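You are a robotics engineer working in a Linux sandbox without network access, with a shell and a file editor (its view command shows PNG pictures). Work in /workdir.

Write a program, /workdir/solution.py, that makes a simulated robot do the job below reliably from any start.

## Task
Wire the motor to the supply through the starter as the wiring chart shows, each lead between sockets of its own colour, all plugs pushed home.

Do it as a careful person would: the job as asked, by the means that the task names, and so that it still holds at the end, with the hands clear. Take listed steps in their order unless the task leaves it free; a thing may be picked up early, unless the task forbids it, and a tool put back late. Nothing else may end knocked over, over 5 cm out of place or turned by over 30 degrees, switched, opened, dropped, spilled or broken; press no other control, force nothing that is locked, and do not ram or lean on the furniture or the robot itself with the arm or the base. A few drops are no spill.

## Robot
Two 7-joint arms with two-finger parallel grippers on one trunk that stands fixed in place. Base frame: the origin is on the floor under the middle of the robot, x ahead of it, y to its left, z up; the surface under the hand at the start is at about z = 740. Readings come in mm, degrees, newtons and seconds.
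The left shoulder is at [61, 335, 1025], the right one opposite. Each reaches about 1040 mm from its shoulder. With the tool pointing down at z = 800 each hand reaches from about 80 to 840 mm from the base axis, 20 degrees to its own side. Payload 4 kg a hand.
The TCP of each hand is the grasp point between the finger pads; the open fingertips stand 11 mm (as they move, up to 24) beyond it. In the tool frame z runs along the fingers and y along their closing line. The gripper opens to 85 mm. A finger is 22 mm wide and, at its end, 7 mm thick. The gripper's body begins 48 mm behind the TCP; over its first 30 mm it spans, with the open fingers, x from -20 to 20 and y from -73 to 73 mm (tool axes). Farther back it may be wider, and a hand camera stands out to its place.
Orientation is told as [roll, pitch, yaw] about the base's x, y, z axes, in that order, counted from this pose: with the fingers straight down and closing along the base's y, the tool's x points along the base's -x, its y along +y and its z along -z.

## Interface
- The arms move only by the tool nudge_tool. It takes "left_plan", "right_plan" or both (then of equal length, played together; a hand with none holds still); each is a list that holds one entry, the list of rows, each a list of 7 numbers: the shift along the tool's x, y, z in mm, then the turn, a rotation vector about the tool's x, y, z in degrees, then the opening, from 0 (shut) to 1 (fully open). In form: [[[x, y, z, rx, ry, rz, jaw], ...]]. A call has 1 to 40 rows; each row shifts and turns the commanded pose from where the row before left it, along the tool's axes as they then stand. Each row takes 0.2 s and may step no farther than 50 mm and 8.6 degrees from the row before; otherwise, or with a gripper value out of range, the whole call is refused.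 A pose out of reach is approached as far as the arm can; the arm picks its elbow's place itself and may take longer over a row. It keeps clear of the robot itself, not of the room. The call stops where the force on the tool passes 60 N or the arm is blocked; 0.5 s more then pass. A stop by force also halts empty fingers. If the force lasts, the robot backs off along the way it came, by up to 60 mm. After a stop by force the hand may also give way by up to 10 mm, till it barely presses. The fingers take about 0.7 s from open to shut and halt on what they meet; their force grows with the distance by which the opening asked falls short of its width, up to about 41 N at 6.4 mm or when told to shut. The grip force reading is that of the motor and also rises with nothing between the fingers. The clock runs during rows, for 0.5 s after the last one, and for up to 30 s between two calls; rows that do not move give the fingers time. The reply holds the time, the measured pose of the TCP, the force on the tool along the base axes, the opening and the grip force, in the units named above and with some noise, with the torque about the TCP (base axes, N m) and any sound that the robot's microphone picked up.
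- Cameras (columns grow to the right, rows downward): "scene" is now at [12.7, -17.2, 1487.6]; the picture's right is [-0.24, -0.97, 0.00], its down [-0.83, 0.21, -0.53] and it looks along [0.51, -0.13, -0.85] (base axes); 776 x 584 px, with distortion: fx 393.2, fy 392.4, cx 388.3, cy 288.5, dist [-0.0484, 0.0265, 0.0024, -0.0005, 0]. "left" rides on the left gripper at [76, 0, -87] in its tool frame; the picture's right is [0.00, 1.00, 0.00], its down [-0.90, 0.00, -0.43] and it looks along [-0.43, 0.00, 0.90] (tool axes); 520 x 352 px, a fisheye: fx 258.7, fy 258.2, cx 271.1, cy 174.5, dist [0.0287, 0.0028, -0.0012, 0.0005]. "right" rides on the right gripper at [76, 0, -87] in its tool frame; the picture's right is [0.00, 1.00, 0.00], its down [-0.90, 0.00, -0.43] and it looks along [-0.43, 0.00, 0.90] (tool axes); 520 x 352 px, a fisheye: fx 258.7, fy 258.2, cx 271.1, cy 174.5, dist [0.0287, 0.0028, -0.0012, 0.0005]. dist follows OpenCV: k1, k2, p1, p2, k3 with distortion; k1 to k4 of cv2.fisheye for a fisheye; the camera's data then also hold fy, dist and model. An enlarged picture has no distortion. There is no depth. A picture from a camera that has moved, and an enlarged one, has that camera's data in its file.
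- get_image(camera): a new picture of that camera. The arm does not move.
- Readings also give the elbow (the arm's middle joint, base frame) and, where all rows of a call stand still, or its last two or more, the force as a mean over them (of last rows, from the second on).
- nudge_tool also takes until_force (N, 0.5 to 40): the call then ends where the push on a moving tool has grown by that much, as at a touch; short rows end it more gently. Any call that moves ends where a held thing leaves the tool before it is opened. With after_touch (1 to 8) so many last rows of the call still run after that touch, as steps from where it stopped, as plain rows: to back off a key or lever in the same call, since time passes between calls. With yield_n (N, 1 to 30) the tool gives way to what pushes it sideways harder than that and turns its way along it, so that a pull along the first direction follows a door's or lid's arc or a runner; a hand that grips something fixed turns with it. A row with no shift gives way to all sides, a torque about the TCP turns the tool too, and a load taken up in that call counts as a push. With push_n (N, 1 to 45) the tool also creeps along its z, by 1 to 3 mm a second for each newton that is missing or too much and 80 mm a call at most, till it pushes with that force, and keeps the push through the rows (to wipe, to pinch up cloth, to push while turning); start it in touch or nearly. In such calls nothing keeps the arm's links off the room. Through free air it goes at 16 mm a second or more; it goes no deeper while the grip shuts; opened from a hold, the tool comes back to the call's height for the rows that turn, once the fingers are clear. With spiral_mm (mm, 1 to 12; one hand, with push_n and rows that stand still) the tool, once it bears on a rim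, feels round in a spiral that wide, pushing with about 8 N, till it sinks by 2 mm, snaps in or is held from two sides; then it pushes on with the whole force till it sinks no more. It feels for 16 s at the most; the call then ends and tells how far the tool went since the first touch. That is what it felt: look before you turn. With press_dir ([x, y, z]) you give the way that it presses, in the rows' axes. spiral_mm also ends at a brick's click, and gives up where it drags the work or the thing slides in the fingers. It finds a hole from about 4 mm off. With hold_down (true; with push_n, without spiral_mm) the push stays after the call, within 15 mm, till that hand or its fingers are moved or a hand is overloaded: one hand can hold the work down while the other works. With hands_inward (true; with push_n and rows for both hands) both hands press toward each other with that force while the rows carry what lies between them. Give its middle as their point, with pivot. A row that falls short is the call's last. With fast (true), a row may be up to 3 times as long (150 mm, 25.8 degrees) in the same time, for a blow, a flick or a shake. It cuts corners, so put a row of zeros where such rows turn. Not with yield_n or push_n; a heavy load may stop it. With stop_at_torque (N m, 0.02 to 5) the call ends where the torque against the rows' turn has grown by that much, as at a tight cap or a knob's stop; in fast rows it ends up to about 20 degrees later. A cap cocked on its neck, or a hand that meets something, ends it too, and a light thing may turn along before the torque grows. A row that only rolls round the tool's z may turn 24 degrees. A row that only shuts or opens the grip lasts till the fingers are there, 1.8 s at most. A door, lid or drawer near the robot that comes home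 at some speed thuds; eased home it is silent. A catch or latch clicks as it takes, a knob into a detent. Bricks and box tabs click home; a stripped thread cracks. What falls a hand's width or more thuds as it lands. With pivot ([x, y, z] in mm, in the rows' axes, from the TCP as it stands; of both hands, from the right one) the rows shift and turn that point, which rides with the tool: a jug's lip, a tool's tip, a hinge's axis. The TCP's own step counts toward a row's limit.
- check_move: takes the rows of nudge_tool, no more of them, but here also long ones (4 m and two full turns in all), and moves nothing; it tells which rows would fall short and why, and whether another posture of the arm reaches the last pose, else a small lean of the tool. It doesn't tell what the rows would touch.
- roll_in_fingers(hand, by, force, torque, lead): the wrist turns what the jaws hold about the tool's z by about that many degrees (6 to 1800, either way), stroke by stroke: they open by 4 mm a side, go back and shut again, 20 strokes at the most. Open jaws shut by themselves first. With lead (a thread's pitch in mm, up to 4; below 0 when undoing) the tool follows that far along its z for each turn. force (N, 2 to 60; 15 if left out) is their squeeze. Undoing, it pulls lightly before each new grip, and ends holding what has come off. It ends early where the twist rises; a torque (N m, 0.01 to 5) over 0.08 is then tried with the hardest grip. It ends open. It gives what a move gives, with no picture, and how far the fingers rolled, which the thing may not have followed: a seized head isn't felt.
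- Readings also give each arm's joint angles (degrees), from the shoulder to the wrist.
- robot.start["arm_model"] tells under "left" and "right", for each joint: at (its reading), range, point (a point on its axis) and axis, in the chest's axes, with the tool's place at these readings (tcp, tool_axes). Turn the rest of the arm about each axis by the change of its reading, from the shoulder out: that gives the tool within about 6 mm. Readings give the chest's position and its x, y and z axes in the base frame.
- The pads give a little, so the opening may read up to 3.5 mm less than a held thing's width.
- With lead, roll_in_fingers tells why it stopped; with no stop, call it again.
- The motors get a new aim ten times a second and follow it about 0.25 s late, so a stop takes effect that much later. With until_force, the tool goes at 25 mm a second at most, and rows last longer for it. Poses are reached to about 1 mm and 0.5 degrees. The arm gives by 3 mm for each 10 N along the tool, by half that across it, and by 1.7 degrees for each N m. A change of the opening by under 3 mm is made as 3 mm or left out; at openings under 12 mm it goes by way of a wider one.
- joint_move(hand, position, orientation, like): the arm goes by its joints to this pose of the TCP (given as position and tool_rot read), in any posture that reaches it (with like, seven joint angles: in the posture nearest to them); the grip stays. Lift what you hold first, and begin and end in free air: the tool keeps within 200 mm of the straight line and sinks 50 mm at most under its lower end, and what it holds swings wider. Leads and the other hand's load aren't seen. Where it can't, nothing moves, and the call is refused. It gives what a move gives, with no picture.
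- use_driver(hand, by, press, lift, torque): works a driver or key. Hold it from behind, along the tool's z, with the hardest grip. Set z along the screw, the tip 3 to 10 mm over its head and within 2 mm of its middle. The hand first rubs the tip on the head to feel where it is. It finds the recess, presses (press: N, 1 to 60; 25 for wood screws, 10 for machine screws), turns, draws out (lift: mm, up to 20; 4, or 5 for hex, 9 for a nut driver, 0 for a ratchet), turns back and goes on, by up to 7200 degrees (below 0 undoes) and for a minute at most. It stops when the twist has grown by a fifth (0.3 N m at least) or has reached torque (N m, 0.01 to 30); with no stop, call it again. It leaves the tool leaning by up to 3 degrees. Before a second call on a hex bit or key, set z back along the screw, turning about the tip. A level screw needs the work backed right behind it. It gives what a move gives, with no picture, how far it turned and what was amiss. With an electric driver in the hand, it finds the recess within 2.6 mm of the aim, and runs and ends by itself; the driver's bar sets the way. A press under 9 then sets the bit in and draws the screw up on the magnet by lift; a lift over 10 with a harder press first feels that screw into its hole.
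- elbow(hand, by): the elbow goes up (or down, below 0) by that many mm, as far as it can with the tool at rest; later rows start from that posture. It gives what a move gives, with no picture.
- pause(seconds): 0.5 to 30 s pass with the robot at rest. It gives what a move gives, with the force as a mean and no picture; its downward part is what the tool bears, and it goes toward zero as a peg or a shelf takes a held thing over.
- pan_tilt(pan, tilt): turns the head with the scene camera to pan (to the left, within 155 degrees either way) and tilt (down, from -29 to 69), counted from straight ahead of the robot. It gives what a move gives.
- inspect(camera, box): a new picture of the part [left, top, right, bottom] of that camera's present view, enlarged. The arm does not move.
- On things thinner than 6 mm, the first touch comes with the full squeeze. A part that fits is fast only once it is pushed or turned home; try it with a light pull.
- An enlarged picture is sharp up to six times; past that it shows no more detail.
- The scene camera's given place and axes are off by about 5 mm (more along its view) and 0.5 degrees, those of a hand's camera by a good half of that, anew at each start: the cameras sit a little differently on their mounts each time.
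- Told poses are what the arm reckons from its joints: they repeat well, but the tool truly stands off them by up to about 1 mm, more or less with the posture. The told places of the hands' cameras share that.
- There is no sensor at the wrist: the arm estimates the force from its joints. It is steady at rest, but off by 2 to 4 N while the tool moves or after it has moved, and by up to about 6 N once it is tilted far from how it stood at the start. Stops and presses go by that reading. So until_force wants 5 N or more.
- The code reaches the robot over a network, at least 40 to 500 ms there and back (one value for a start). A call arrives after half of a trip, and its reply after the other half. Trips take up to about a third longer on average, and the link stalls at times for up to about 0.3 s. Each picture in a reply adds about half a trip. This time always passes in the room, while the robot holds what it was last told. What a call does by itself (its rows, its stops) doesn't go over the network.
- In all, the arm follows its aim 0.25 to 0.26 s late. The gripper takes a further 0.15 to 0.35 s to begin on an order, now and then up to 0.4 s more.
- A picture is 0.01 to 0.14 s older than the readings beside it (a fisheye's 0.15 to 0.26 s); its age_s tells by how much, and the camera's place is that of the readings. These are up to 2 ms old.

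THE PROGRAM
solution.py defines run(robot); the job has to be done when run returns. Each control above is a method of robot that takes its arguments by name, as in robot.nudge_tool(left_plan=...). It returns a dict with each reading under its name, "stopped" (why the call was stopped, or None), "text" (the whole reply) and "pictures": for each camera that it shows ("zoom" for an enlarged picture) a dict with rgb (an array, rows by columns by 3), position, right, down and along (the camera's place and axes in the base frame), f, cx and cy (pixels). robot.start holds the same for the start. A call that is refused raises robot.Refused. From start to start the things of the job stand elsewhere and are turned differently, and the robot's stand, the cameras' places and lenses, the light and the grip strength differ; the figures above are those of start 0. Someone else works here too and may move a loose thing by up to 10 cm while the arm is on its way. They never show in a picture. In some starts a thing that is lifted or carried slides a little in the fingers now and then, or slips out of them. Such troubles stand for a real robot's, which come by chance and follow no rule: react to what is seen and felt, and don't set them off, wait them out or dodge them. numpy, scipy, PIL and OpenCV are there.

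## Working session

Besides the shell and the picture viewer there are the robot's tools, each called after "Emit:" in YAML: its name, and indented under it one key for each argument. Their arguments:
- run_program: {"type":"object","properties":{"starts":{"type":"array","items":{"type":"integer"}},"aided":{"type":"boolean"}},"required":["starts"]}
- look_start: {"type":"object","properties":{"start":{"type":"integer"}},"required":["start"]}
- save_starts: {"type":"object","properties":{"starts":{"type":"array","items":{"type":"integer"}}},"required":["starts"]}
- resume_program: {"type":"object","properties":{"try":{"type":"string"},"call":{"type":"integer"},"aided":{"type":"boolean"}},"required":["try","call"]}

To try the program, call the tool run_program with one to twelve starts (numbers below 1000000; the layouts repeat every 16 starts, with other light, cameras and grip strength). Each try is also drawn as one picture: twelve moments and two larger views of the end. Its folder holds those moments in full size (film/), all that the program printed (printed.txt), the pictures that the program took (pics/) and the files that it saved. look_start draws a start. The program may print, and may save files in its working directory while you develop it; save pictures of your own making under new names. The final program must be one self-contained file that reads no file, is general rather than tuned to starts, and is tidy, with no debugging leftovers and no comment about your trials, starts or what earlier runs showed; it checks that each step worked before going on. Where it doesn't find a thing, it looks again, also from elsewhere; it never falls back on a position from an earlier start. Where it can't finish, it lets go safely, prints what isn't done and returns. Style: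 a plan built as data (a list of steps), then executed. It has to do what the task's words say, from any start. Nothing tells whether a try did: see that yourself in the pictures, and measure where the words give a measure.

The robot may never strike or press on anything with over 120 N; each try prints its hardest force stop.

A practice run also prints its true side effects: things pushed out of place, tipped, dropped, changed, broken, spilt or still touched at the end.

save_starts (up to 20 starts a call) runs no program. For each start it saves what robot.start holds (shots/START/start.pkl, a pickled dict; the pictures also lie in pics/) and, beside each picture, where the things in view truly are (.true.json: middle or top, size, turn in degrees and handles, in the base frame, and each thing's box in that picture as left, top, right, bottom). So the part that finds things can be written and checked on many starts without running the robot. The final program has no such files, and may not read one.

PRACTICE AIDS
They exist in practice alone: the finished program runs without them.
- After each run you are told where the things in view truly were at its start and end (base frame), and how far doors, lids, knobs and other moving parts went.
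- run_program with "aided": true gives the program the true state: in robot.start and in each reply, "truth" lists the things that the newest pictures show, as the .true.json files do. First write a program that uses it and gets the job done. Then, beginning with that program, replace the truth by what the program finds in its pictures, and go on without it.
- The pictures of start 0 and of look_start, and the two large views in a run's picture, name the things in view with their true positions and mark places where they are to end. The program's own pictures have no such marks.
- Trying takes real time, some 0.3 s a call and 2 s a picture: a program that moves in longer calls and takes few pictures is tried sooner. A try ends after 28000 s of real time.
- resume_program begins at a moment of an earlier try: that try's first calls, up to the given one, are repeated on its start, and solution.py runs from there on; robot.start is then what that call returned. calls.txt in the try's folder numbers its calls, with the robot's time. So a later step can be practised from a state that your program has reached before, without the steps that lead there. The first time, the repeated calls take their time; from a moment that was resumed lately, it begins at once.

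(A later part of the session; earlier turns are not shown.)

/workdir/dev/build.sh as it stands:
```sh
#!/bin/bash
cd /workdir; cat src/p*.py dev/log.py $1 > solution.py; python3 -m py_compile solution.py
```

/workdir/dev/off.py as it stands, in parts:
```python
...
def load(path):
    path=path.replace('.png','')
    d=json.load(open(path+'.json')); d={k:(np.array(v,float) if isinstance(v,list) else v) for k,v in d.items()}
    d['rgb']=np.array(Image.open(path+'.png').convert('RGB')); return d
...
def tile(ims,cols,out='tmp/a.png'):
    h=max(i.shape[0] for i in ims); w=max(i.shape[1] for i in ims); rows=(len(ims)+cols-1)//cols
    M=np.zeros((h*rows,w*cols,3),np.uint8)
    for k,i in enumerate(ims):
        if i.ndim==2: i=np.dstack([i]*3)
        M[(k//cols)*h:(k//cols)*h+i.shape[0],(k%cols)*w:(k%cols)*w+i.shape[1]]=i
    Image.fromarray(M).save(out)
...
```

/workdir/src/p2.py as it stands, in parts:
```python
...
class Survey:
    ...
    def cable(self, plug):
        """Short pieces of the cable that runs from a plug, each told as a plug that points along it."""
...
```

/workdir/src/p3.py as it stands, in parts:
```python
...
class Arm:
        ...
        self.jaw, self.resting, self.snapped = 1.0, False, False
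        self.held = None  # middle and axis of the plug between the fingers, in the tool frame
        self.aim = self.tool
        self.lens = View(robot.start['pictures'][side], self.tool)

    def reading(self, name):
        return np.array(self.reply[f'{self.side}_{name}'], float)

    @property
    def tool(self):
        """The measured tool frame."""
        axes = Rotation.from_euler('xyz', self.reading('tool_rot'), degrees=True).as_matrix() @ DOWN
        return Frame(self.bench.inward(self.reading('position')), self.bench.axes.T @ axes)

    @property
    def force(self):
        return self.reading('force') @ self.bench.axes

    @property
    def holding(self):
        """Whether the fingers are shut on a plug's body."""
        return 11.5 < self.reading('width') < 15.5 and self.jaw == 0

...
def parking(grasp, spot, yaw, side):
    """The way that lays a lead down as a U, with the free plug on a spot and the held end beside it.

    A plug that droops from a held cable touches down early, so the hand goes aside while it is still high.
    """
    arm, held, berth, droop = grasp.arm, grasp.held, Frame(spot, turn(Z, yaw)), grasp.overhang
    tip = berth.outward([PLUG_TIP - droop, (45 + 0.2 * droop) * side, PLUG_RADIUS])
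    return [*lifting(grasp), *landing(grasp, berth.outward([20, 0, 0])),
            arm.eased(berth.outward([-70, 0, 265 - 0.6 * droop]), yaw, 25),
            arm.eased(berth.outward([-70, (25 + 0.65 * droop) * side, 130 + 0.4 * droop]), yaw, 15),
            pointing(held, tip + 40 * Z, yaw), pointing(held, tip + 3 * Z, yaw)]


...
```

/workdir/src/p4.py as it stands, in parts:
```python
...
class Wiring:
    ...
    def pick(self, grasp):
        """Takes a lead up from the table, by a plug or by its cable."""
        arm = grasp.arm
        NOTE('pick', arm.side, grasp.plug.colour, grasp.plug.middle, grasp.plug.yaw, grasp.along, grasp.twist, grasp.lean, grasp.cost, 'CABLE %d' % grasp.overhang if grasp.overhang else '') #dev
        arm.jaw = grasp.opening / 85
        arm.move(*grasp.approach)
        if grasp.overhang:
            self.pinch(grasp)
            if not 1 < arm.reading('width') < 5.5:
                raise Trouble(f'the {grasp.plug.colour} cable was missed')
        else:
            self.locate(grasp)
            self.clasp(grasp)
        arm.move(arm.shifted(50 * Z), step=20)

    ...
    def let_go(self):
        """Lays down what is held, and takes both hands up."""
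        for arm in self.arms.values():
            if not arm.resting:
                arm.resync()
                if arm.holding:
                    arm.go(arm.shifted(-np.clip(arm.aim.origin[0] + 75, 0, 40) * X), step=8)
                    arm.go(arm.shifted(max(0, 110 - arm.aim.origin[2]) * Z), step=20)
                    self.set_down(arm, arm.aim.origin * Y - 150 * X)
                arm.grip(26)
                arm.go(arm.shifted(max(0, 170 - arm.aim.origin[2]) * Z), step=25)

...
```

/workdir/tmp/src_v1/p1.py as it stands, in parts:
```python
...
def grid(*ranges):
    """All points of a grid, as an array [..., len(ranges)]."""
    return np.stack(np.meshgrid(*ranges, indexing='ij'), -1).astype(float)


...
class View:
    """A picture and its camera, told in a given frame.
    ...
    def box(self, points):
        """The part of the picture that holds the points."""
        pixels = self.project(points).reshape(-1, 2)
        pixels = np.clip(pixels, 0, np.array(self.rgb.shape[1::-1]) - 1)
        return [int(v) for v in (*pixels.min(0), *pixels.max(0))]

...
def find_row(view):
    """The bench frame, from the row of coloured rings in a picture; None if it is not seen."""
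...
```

View /workdir/tmp/a.png

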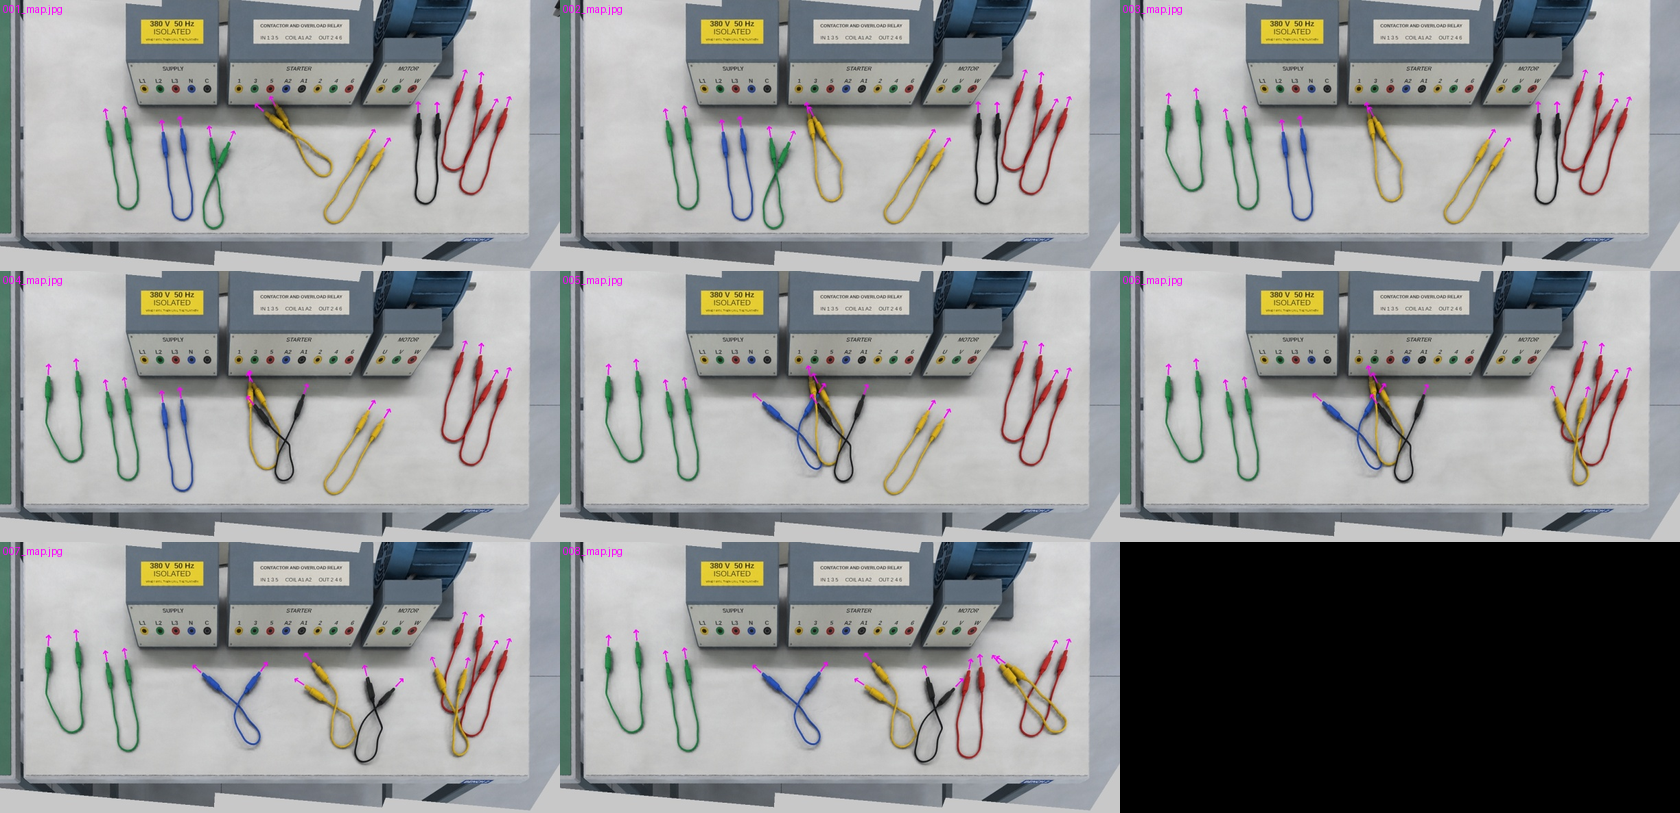

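```bash
cd /workdir; python3 - <<'E'
def sub(f,a,b):
    s=open(f).read(); assert s.count(a)==1,(f,a,s.count(a)); open(f,'w').write(s.replace(a,b))
sub('src/p3.py','(25 + 0.65 * droop)','(25 + 0.5 * droop)')
sub('src/p3.py','''    @property
    def tip(self):''','''    @property
    def pinching(self):
        """Whether the fingers are shut on a cable."""
        return 1 < self.reading('width') < 5.5 and self.jaw == 0

    @property
    def tip(self):''')
sub('src/p4.py',"if not 1 < arm.reading('width') < 5.5:","if not arm.pinching:")
sub('src/p4.py',"""                if arm.holding:
""","""                if arm.holding or (arm.pinching and arm.aim.origin[2] > 60):
""")
E
dev/build.sh dev/e0.py; ls shots | head -30 | tr '\n' ' '; python3 - <<'E'
exec(open('/workdir/dev/off.py').read())
ims=[]
for s in range(60,72):
    p=load(f'runs/030_start{s}/pics/005_scene'); b=find_row(View(p)); v=View(p,b)
    x0,y0,x1,y1=v.box(grid([170,290],[80,-480],[60,400]))
    ims.append(cv2.resize(p['rgb'][y0:y1,x0:x1],(400,300),interpolation=cv2.INTER_CUBIC))
tile(ims,4)
E
```

```text
0 1 10 11 12 13 14 15 2 3 4 5 6 7 8 9 Traceback (most recent call last):
  File "<stdin>", line 4, in <module>
  File "<string>", line 8, in load
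FileNotFoundError: [Errno 2] No such file or directory: 'runs/030_start60/pics/005_scene.json'
```

View /workdir/tmp/a.png

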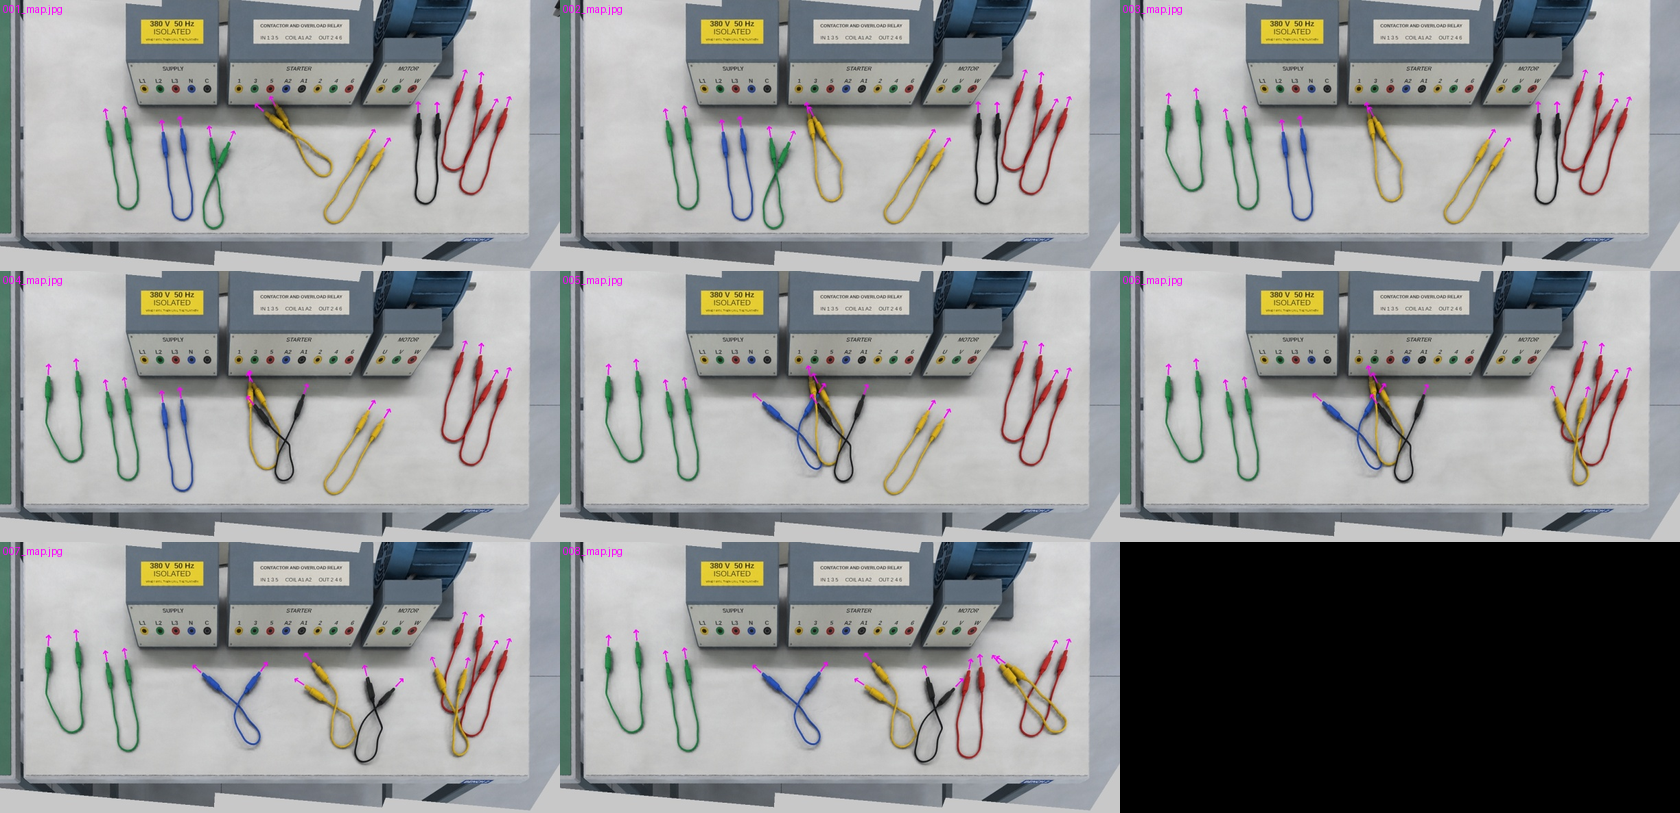

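```bash
cd /workdir; for s in 60 61 63 70 71; do echo $s: $(ls runs/030_start$s) / $(ls runs/030_start$s/pics 2>/dev/null| wc -l); done; ls shots/3 shots/3/pics; df -h . | tail -1
```

```text
60: calls.txt film film.png pics printed.txt solution.py / 318
61: calls.txt film film.png pics printed.txt solution.py / 294
63: calls.txt film film.png pics printed.txt solution.py / 310
70: calls.txt film film.png pics printed.txt solution.py / 310
71: calls.txt film film.png pics printed.txt solution.py / 304
shots/3:
pics
start.pkl

shots/3/pics:
000_left.json
000_left.png
000_left.true.json
000_right.json
000_right.png
000_right.true.json
000_scene.json
000_scene.png
000_scene.true.json
/dev/vda        252G  6.1G   76G   8% /
```

```bash
cd /workdir; python3 - <<'E'
exec(open('/workdir/dev/off.py').read())
ims=[]
for s in range(60,72):
    f=sorted(glob.glob(f'runs/030_start{s}/pics/*_scene.png'))[1]
    p=load(f); b=find_row(View(p)); v=View(p,b)
    x0,y0,x1,y1=v.box(grid([170,290],[60,-460],[60,380]))
    ims.append(cv2.resize(p['rgb'][y0:y1,x0:x1],(400,280),interpolation=cv2.INTER_CUBIC))
tile(ims,4)
E
```

```text
(no output)
```

View /workdir/tmp/a.png

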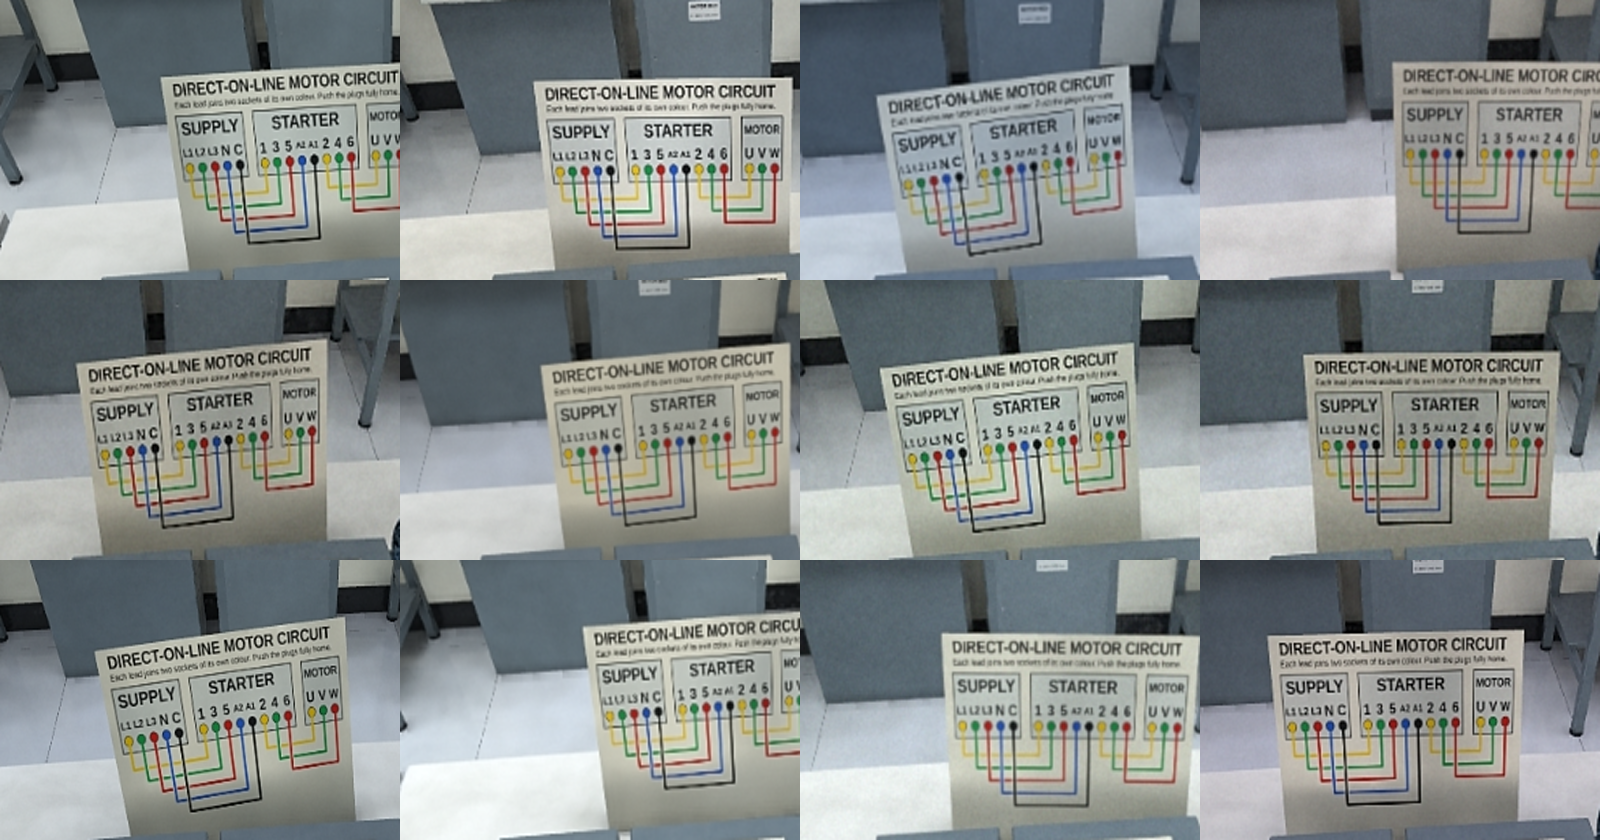

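Emit:
run_program:
  starts: [62,46,78,94,110,126,72,88]

```text
start 62: the program ran to its end; ended at 1122 s after 739 calls; force stops 0; side effects: none; picture: runs/036_start62/film.png
truly, at the start (base frame, mm): yellow lead middle [564.0, -143.0, 744.0]; yellow plug middle [676.0, -104.0, 747.0], turned -80.0 degrees; yellow plug middle [680.0, -149.0, 747.0], turned -80.0 degrees; green lead middle [538.0, 207.0, 743.0]; green plug middle [648.0, 246.0, 747.0], turned -81.0 degrees; green plug middle [655.0, 201.0, 747.0], turned -81.0 degrees; red lead middle [572.0, -296.0, 743.0]; red plug middle [689.0, -273.0, 747.0], turned -88.0 degrees; red plug middle [684.0, -319.0, 747.0], turned -89.0 degrees; blue lead middle [512.0, 74.0, 743.0]; blue plug middle [621.0, 112.0, 747.0], turned -83.0 degrees; blue plug middle [629.0, 67.0, 747.0], turned -82.0 degrees; black lead middle [551.0, -522.0, 743.0]; black plug middle [666.0, -499.0, 747.0], turned -90.0 degrees; black plug middle [666.0, -545.0, 747.0], turned -90.0 degrees; yellow lead middle [497.0, -327.0, 745.0]
truly, at the end (base frame, mm): yellow lead middle [631.0, 43.0, 771.0]; yellow plug middle [706.0, 152.0, 785.0], turned 90.0 degrees; yellow plug middle [706.0, -64.0, 785.0], turned 90.0 degrees; green lead middle [612.0, 4.0, 787.0]; green plug middle [705.0, -100.0, 785.0], turned 81.0 degrees; green plug middle [706.0, 116.0, 785.0], turned -90.0 degrees; red lead middle [614.0, -24.0, 769.0]; red plug middle [706.0, -136.0, 785.0], turned -90.0 degrees; red plug middle [706.0, 80.0, 785.0], turned 90.0 degrees; blue lead middle [613.0, -68.0, 773.0]; blue plug middle [706.0, -172.0, 785.0], turned 90.0 degrees; blue plug middle [706.0, 44.0, 785.0], turned -90.0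 degrees; black lead middle [610.0, -102.0, 785.0]; black plug middle [706.0, -208.0, 785.0], turned 89.0 degrees; black plug middle [706.0, 8.0, 785.0], turned -90.0 degrees; yellow lead middle [600.0, -317.0, 764.0]
4 to V: the green plug has slid in the fingers; looking again
L1 to 1: something is in the way of the fingers; looking again
L1 to 1: something is in the way of the fingers; looking again
L1 to 1: something is in the way of the fingers; looking again
All eight leads are plugged in and home.

start 46: the program ran to its end; ended at 1042 s after 664 calls; force stops 0; side effects: none; picture: runs/036_start46/film.png
truly, at the start (base frame, mm): yellow lead middle [564.0, -144.0, 744.0]; yellow plug middle [676.0, -104.0, 747.0], turned -80.0 degrees; yellow plug middle [680.0, -149.0, 747.0], turned -80.0 degrees; green lead middle [538.0, 206.0, 743.0]; green plug middle [648.0, 246.0, 747.0], turned -81.0 degrees; green plug middle [655.0, 200.0, 747.0], turned -81.0 degrees; red lead middle [571.0, -296.0, 743.0]; red plug middle [689.0, -273.0, 747.0], turned -88.0 degrees; red plug middle [683.0, -319.0, 747.0], turned -89.0 degrees; blue lead middle [512.0, 74.0, 743.0]; blue plug middle [621.0, 112.0, 747.0], turned -83.0 degrees; blue plug middle [629.0, 67.0, 747.0], turned -82.0 degrees; black lead middle [551.0, -523.0, 743.0]; black plug middle [665.0, -500.0, 747.0], turned -90.0 degrees; black plug middle [666.0, -546.0, 747.0], turned -90.0 degrees; yellow lead middle [497.0, -327.0, 745.0]
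truly, at the end (base frame, mm): yellow lead middle [612.0, 44.0, 766.0]; yellow plug middle [706.0, -64.0, 785.0], turned 90.0 degrees; yellow plug middle [706.0, 152.0, 785.0], turned 90.0 degrees; green lead middle [611.0, 4.0, 784.0]; green plug middle [706.0, -100.0, 785.0], turned 90.0 degrees; green plug middle [706.0, 116.0, 785.0], turned -90.0 degrees; red lead middle [611.0, -28.0, 765.0]; red plug middle [706.0, 80.0, 785.0], turned -90.0 degrees; red plug middle [706.0, -136.0, 785.0], turned -90.0 degrees; blue lead middle [611.0, -67.0, 771.0]; blue plug middle [705.0, -172.0, 785.0], turned 89.0 degrees; blue plug middle [705.0, 44.0, 785.0], turned -90.0 degrees; black lead middle [611.0, -104.0, 779.0]; black plug middle [706.0, -208.0, 785.0], turned 90.0 degrees; black plug middle [706.0, 8.0, 785.0], turned -90.0 degrees; yellow lead middle [599.0, -317.0, 764.0]
All eight leads are plugged in and home.

start 78: the program ran to its end; ended at 1056 s after 726 calls; force stops 0; side effects: none; picture: runs/036_start78/film.png
truly, at the start (base frame, mm): yellow lead middle [564.0, -144.0, 744.0]; yellow plug middle [676.0, -104.0, 747.0], turned -80.0 degrees; yellow plug middle [680.0, -149.0, 747.0], turned -80.0 degrees; green lead middle [538.0, 206.0, 743.0]; green plug middle [648.0, 246.0, 747.0], turned -81.0 degrees; green plug middle [655.0, 200.0, 747.0], turned -81.0 degrees; red lead middle [571.0, -296.0, 743.0]; red plug middle [689.0, -273.0, 747.0], turned -88.0 degrees; red plug middle [683.0, -319.0, 747.0], turned -89.0 degrees; blue lead middle [512.0, 74.0, 743.0]; blue plug middle [621.0, 112.0, 747.0], turned -83.0 degrees; blue plug middle [629.0, 67.0, 747.0], turned -82.0 degrees; black lead middle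 [551.0, -523.0, 743.0]; black plug middle [665.0, -500.0, 747.0], turned -90.0 degrees; black plug middle [666.0, -546.0, 747.0], turned -90.0 degrees; yellow lead middle [497.0, -327.0, 745.0]
truly, at the end (base frame, mm): yellow lead middle [612.0, 44.0, 766.0]; yellow plug middle [706.0, -64.0, 785.0], turned 90.0 degrees; yellow plug middle [706.0, 152.0, 785.0], turned 90.0 degrees; green lead middle [612.0, 4.0, 784.0]; green plug middle [706.0, -100.0, 785.0], turned 92.0 degrees; green plug middle [706.0, 116.0, 785.0], turned -90.0 degrees; red lead middle [611.0, -29.0, 765.0]; red plug middle [706.0, 80.0, 785.0], turned -90.0 degrees; red plug middle [706.0, -136.0, 785.0], turned -90.0 degrees; blue lead middle [612.0, -68.0, 771.0]; blue plug middle [706.0, -172.0, 785.0], turned 90.0 degrees; blue plug middle [705.0, 44.0, 785.0], turned -90.0 degrees; black lead middle [611.0, -104.0, 779.0]; black plug middle [706.0, -208.0, 785.0], turned 89.0 degrees; black plug middle [705.0, 8.0, 785.0], turned -90.0 degrees; yellow lead middle [599.0, -317.0, 764.0]
4 to V: the green plug has slid in the fingers; looking again
All eight leads are plugged in and home.

start 94: the program ran to its end; ended at 1122 s after 779 calls; force stops 0; side effects: none; picture: runs/036_start94/film.png
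truly, at the start (base frame, mm): yellow lead middle [564.0, -143.0, 744.0]; yellow plug middle [676.0, -104.0, 747.0], turned -80.0 degrees; yellow plug middle [680.0, -149.0, 747.0], turned -80.0 degrees; green lead middle [538.0, 207.0, 743.0]; green plug middle [648.0, 246.0, 747.0], turned -81.0 degrees; green plug middle [655.0, 201.0, 747.0], turned -81.0 degrees; red lead middle [572.0, -296.0, 743.0]; red plug middle [689.0, -273.0, 747.0], turned -88.0 degrees; red plug middle [684.0, -319.0, 747.0], turned -89.0 degrees; blue lead middle [512.0, 74.0, 743.0]; blue plug middle [621.0, 112.0, 747.0], turned -83.0 degrees; blue plug middle [629.0, 67.0, 747.0], turned -82.0 degrees; black lead middle [551.0, -522.0, 743.0]; black plug middle [666.0, -499.0, 747.0], turned -90.0 degrees; black plug middle [666.0, -545.0, 747.0], turned -90.0 degrees; yellow lead middle [497.0, -327.0, 745.0]
truly, at the end (base frame, mm): yellow lead middle [612.0, 44.0, 766.0]; yellow plug middle [706.0, -64.0, 785.0], turned 90.0 degrees; yellow plug middle [706.0, 152.0, 785.0], turned 90.0 degrees; green lead middle [612.0, 5.0, 782.0]; green plug middle [706.0, -100.0, 785.0], turned 83.0 degrees; green plug middle [706.0, 116.0, 785.0], turned -90.0 degrees; red lead middle [611.0, -28.0, 765.0]; red plug middle [706.0, 80.0, 785.0], turned -90.0 degrees; red plug middle [706.0, -136.0, 785.0], turned -90.0 degrees; blue lead middle [612.0, -67.0, 769.0]; blue plug middle [705.0, -172.0, 785.0], turned 90.0 degrees; blue plug middle [706.0, 44.0, 785.0], turned -90.0 degrees; black lead middle [611.0, -104.0, 779.0]; black plug middle [706.0, -208.0, 785.0], turned 90.0 degrees; black plug middle [706.0, 8.0, 785.0], turned -90.0 degrees; yellow lead middle [600.0,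 -317.0, 764.0]
L1 to 1: the yellow plug is not where it was seen; looking again
L1 to 1: the yellow plug is not where it was seen; looking again
All eight leads are plugged in and home.

start 110: the program ran to its end; ended at 1130 s after 745 calls; force stops 0; side effects: none; picture: runs/036_start110/film.png
truly, at the start (base frame, mm): yellow lead middle [564.0, -144.0, 744.0]; yellow plug middle [676.0, -104.0, 747.0], turned -80.0 degrees; yellow plug middle [680.0, -149.0, 747.0], turned -80.0 degrees; green lead middle [538.0, 206.0, 743.0]; green plug middle [648.0, 246.0, 747.0], turned -81.0 degrees; green plug middle [655.0, 200.0, 747.0], turned -81.0 degrees; red lead middle [571.0, -296.0, 743.0]; red plug middle [689.0, -273.0, 747.0], turned -88.0 degrees; red plug middle [683.0, -319.0, 747.0], turned -89.0 degrees; blue lead middle [512.0, 74.0, 743.0]; blue plug middle [621.0, 112.0, 747.0], turned -83.0 degrees; blue plug middle [629.0, 67.0, 747.0], turned -82.0 degrees; black lead middle [551.0, -523.0, 743.0]; black plug middle [665.0, -500.0, 747.0], turned -90.0 degrees; black plug middle [666.0, -546.0, 747.0], turned -90.0 degrees; yellow lead middle [497.0, -327.0, 745.0]
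truly, at the end (base frame, mm): yellow lead middle [638.0, 39.0, 771.0]; yellow plug middle [705.0, 152.0, 785.0], turned -90.0 degrees; yellow plug middle [706.0, -64.0, 785.0], turned -91.0 degrees; green lead middle [612.0, 4.0, 787.0]; green plug middle [706.0, -100.0, 785.0], turned 90.0 degrees; green plug middle [706.0, 116.0, 785.0], turned -90.0 degrees; red lead middle [613.0, -25.0, 769.0]; red plug middle [706.0, -136.0, 785.0], turned -90.0 degrees; red plug middle [705.0, 80.0, 785.0], turned 90.0 degrees; blue lead middle [611.0, -68.0, 774.0]; blue plug middle [706.0, -172.0, 785.0], turned 91.0 degrees; blue plug middle [706.0, 44.0, 785.0], turned -90.0 degrees; black lead middle [610.0, -103.0, 780.0]; black plug middle [705.0, -208.0, 785.0], turned 89.0 degrees; black plug middle [705.0, 8.0, 785.0], turned -90.0 degrees; yellow lead middle [599.0, -317.0, 764.0]
2 to U: the plug slipped out of the fingers; looking again
L1 to 1: something is in the way of the fingers; looking again
L1 to 1: something is in the way of the fingers; looking again
L1 to 1: the yellow plug has slid in the fingers; looking again
All eight leads are plugged in and home.

start 126: the program ran to its end; ended at 1299 s after 728 calls; force stops 0; side effects: none; picture: runs/036_start126/film.png
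truly, at the start (base frame, mm): yellow lead middle [564.0, -144.0, 744.0]; yellow plug middle [676.0, -104.0, 747.0], turned -80.0 degrees; yellow plug middle [680.0, -149.0, 747.0], turned -80.0 degrees; green lead middle [538.0, 206.0, 743.0]; green plug middle [648.0, 246.0, 747.0], turned -81.0 degrees; green plug middle [655.0, 200.0, 747.0], turned -81.0 degrees; red lead middle [571.0, -296.0, 743.0]; red plug middle [689.0, -273.0, 747.0], turned -88.0 degrees; red plug middle [683.0, -319.0, 747.0], turned -89.0 degrees; blue lead middle [512.0, 74.0, 743.0]; blue plug middle [621.0, 112.0, 747.0], turned -83.0 degrees; blue plug middle [629.0, 67.0, 747.0], turned -82.0 degrees; black lead middle [551.0, -523.0, 743.0]; black plug middle [665.0, -500.0, 747.0], turned -90.0 degrees; black plug middle [666.0, -546.0, 747.0], turned -90.0 degrees; yellow lead middle [497.0, -327.0, 745.0]
truly, at the end (base frame, mm): yellow lead middle [642.0, 44.0, 774.0]; yellow plug middle [706.0, -64.0, 785.0], turned 90.0 degrees; yellow plug middle [707.0, 152.0, 785.0], turned -89.0 degrees; green lead middle [612.0, 3.0, 788.0]; green plug middle [706.0, -100.0, 785.0], turned 90.0 degrees; green plug middle [705.0, 116.0, 785.0], turned -90.0 degrees; red lead middle [612.0, -25.0, 771.0]; red plug middle [706.0, -136.0, 785.0], turned -90.0 degrees; red plug middle [706.0, 80.0, 785.0], turned 90.0 degrees; blue lead middle [612.0, -69.0, 775.0]; blue plug middle [706.0, -172.0, 785.0], turned 90.0 degrees; blue plug middle [706.0, 44.0, 785.0], turned -90.0 degrees; black lead middle [610.0, -104.0, 784.0]; black plug middle [706.0, -208.0, 785.0], turned 89.0 degrees; black plug middle [706.0, 8.0, 785.0], turned -90.0 degrees; yellow lead middle [599.0,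 -317.0, 764.0]
4 to V: the green plug has slid in the fingers; looking again
L1 to 1: something is in the way of the fingers; looking again
L1 to 1: something is in the way of the fingers; looking again
All eight leads are plugged in and home.

start 72: the program ran to its end; ended at 1083 s after 724 calls; force stops 0; side effects: none; picture: runs/036_start72/film.png
truly, at the start (base frame, mm): yellow lead middle [495.0, -89.0, 743.0]; yellow plug middle [604.0, -46.0, 747.0], turned -79.0 degrees; yellow plug middle [612.0, -91.0, 747.0], turned -79.0 degrees; green lead middle [633.0, 245.0, 743.0]; green plug middle [733.0, 306.0, 747.0], turned -70.0 degrees; green plug middle [749.0, 262.0, 747.0], turned -70.0 degrees; red lead middle [512.0, -285.0, 744.0]; red plug middle [613.0, -229.0, 747.0], turned -70.0 degrees; red plug middle [630.0, -271.0, 747.0], turned -73.0 degrees; blue lead middle [560.0, 143.0, 745.0]; blue plug middle [678.0, 170.0, 747.0], turned -85.0 degrees; blue plug middle [669.0, 131.0, 747.0], turned -81.0 degrees; black lead middle [455.0, -487.0, 743.0]; black plug middle [560.0, -434.0, 747.0], turned -75.0 degrees; black plug middle [572.0, -478.0, 747.0], turned -75.0 degrees; yellow lead middle [473.0, -304.0, 743.0]
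truly, at the end (base frame, mm): yellow lead middle [612.0, -268.0, 766.0]; yellow plug middle [706.0, -338.0, 785.0], turned -90.0 degrees; yellow plug middle [706.0, -194.0, 785.0], turned -90.0 degrees; green lead middle [607.0, 58.0, 776.0]; green plug middle [706.0, 166.0, 785.0], turned -90.0 degrees; green plug middle [705.0, -50.0, 785.0], turned -90.0 degrees; red lead middle [599.0, -338.0, 764.0]; red plug middle [706.0, -266.0, 785.0], turned -90.0 degrees; red plug middle [706.0, -410.0, 785.0], turned -90.0 degrees; blue lead middle [616.0, -17.0, 769.0]; blue plug middle [706.0, -122.0, 785.0], turned -91.0 degrees; blue plug middle [706.0, 94.0, 785.0], turned -90.0 degrees; black lead middle [607.0, -48.0, 778.0]; black plug middle [706.0, 58.0, 785.0], turned -90.0 degrees; black plug middle [706.0, -158.0, 785.0], turned -90.0 degrees; yellow lead middle [612.0, 95.0, 768.0]
4 to V: something is in the way of the fingers; looking again
All eight leads are plugged in and home.

start 88: the program ran to its end; ended at 1287 s after 753 calls; force stops 0; side effects: none; picture: runs/036_start88/film.png
truly, at the start (base frame, mm): yellow lead middle [495.0, -89.0, 743.0]; yellow plug middle [604.0, -46.0, 747.0], turned -79.0 degrees; yellow plug middle [612.0, -91.0, 747.0], turned -79.0 degrees; green lead middle [633.0, 245.0, 743.0]; green plug middle [733.0, 306.0, 747.0], turned -70.0 degrees; green plug middle [749.0, 262.0, 747.0], turned -70.0 degrees; red lead middle [512.0, -285.0, 744.0]; red plug middle [613.0, -229.0, 747.0], turned -70.0 degrees; red plug middle [630.0, -271.0, 747.0], turned -73.0 degrees; blue lead middle [560.0, 143.0, 745.0]; blue plug middle [678.0, 170.0, 747.0], turned -85.0 degrees; blue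 plug middle [669.0, 131.0, 747.0], turned -81.0 degrees; black lead middle [455.0, -487.0, 743.0]; black plug middle [560.0, -434.0, 747.0], turned -75.0 degrees; black plug middle [572.0, -478.0, 747.0], turned -75.0 degrees; yellow lead middle [473.0, -304.0, 743.0]
truly, at the end (base frame, mm): yellow lead middle [601.0, -270.0, 771.0]; yellow plug middle [706.0, -338.0, 785.0], turned 90.0 degrees; yellow plug middle [706.0, -194.0, 785.0], turned -90.0 degrees; green lead middle [608.0, 58.0, 773.0]; green plug middle [705.0, 166.0, 785.0], turned -90.0 degrees; green plug middle [706.0, -50.0, 785.0], turned -90.0 degrees; red lead middle [599.0, -338.0, 763.0]; red plug middle [706.0, -266.0, 785.0], turned -90.0 degrees; red plug middle [706.0, -410.0, 785.0], turned -89.0 degrees; blue lead middle [613.0, -18.0, 769.0]; blue plug middle [705.0, -122.0, 785.0], turned 90.0 degrees; blue plug middle [706.0, 94.0, 785.0], turned -90.0 degrees; black lead middle [607.0, -49.0, 775.0]; black plug middle [705.0, 58.0, 785.0], turned -90.0 degrees; black plug middle [706.0, -158.0, 785.0], turned -90.0 degrees; yellow lead middle [611.0, 95.0, 767.0]
4 to V: the green plug has slid in the fingers; looking again
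All eight leads are plugged in and home.
```

```bash
cd /workdir; for R in runs/036_start*; do echo "== $R"; grep -n 'CABLE\|TROUBLE\|NOT DONE\|thud' $R/log.txt | cut -c1-120; grep '  gap' $R/log.txt | tail -16 | sed 's/\[ */[/' | awk '{printf "%s:%s ", $2, substr($3,2)}'; echo; done; python3 - <<'E'
import glob
from PIL import Image
import numpy as np
exec(open('dev/off.py').read())
ims=[np.array(Image.open(sorted(glob.glob(r+'/*_map.jpg'))[-1]))[70:340,160:660] for r in sorted(glob.glob('runs/036_start*'))]
tile(ims,3)
E
```

```text
== runs/036_start110
111:TROUBLE the plug slipped out of the fingers
345:TROUBLE something is in the way of the fingers
359:TROUBLE something is in the way of the fingers
368:pick right yellow [-131.6 -379.     7. ] 19.13 0 0 0 -34.32 CABLE 113
402:TROUBLE the yellow plug has slid in the fingers
L1:0.6 L2:-1.4 L3:0.5 N:-0.3 C:0.1 1:0.5 3:-0.9 5:-0.3 A2:-0.7 A1:0.2 2:1. 4:0.2 6:-0.8 U:-0.8 V:-1.2 W:-1. 
== runs/036_start126
154:TROUBLE the green plug has slid in the fingers
353:TROUBLE something is in the way of the fingers
367:TROUBLE something is in the way of the fingers
376:pick right yellow [-128.9 -375.5    7. ] 20.18 0 0 0 -34.31 CABLE 113
385:  t650.1 r go 16 [-165.8 -204.7   60.8] [13.1  0.   0. ] rot [-0.1  0.1  0.1] e [-0.4 -0.9 -2.2] F [1.5 0.9 1.8] w 3
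L1:-0.8 L2:-0.1 L3:0.3 N:-1.2 C:-0.3 1:0.4 3:-1.3 5:-0.2 A2:-0.2 A1:-0.8 2:0.1 4:0.3 6:-0.3 U:-0.2 V:-0.4 W:-0.6 
== runs/036_start46
L1:-0.4 L2:-0.1 L3:-0.6 N:0.6 C:-1.2 1:0.2 3:-0.6 5:-0.4 A2:0.2 A1:-0.9 2:-0.5 4:-1. 6:-0.8 U:-1.4 V:-1.2 W:-0.9 
== runs/036_start62
155:TROUBLE the green plug has slid in the fingers
345:TROUBLE something is in the way of the fingers
359:TROUBLE something is in the way of the fingers
368:pick right yellow [-115.6 -372.3    7. ] 22.38 0 0 0 -26.19 CABLE 101
392:TROUBLE something is in the way of the fingers
L1:-0.5 L2:-0.2 L3:-0.9 N:-0.9 C:-1.3 1:-0.3 3:0.3 5:0.2 A2:-0.4 A1:-1.1 2:0. 4:-0.6 6:-0.7 U:-0.3 V:0.2 W:0.3 
== runs/036_start72
148:  t244.3 r go 25 [ -95.  -598.4  450.2] [-6.3 35.   0. ] rot [-0.1  0.1  0. ] e [0.3 0.2 0.2] F [ 0.6 -1.5  1.5] w 1
166:TROUBLE something is in the way of the fingers
L1:-0.7 L2:-0.3 L3:-0.4 N:-0.7 C:-0.8 1:0.3 3:-0. 5:0.1 A2:-0.6 A1:-0.9 2:-0.3 4:-0.7 6:-0.8 U:0.1 V:-0.1 W:0.1 
== runs/036_start78
155:TROUBLE the green plug has slid in the fingers
L1:-0.4 L2:-0.3 L3:-0.1 N:-0.5 C:-0. 1:0.7 3:-0.3 5:-0. A2:-0.7 A1:-1.3 2:1.2 4:0.1 6:-0.8 U:-0.8 V:-1.3 W:-0.7 
== runs/036_start88
180:TROUBLE the green plug has slid in the fingers
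L1:-0.8 L2:-0.3 L3:-0. N:-0.6 C:0. 1:-0.1 3:-1.1 5:-0.9 A2:0.1 A1:-1.1 2:0.4 4:0.4 6:0.1 U:0.1 V:0.1 W:0.4 
== runs/036_start94
333:TROUBLE the yellow plug is not where it was seen
345:TROUBLE the yellow plug is not where it was seen
L1:0. L2:0.5 L3:-0.5 N:-0.3 C:-1.2 1:0.7 3:0.4 5:0.1 A2:0.7 A1:-0.7 2:-0.4 4:-1.2 6:-0.7 U:-1.4 V:-2.3 W:-1.9 
```

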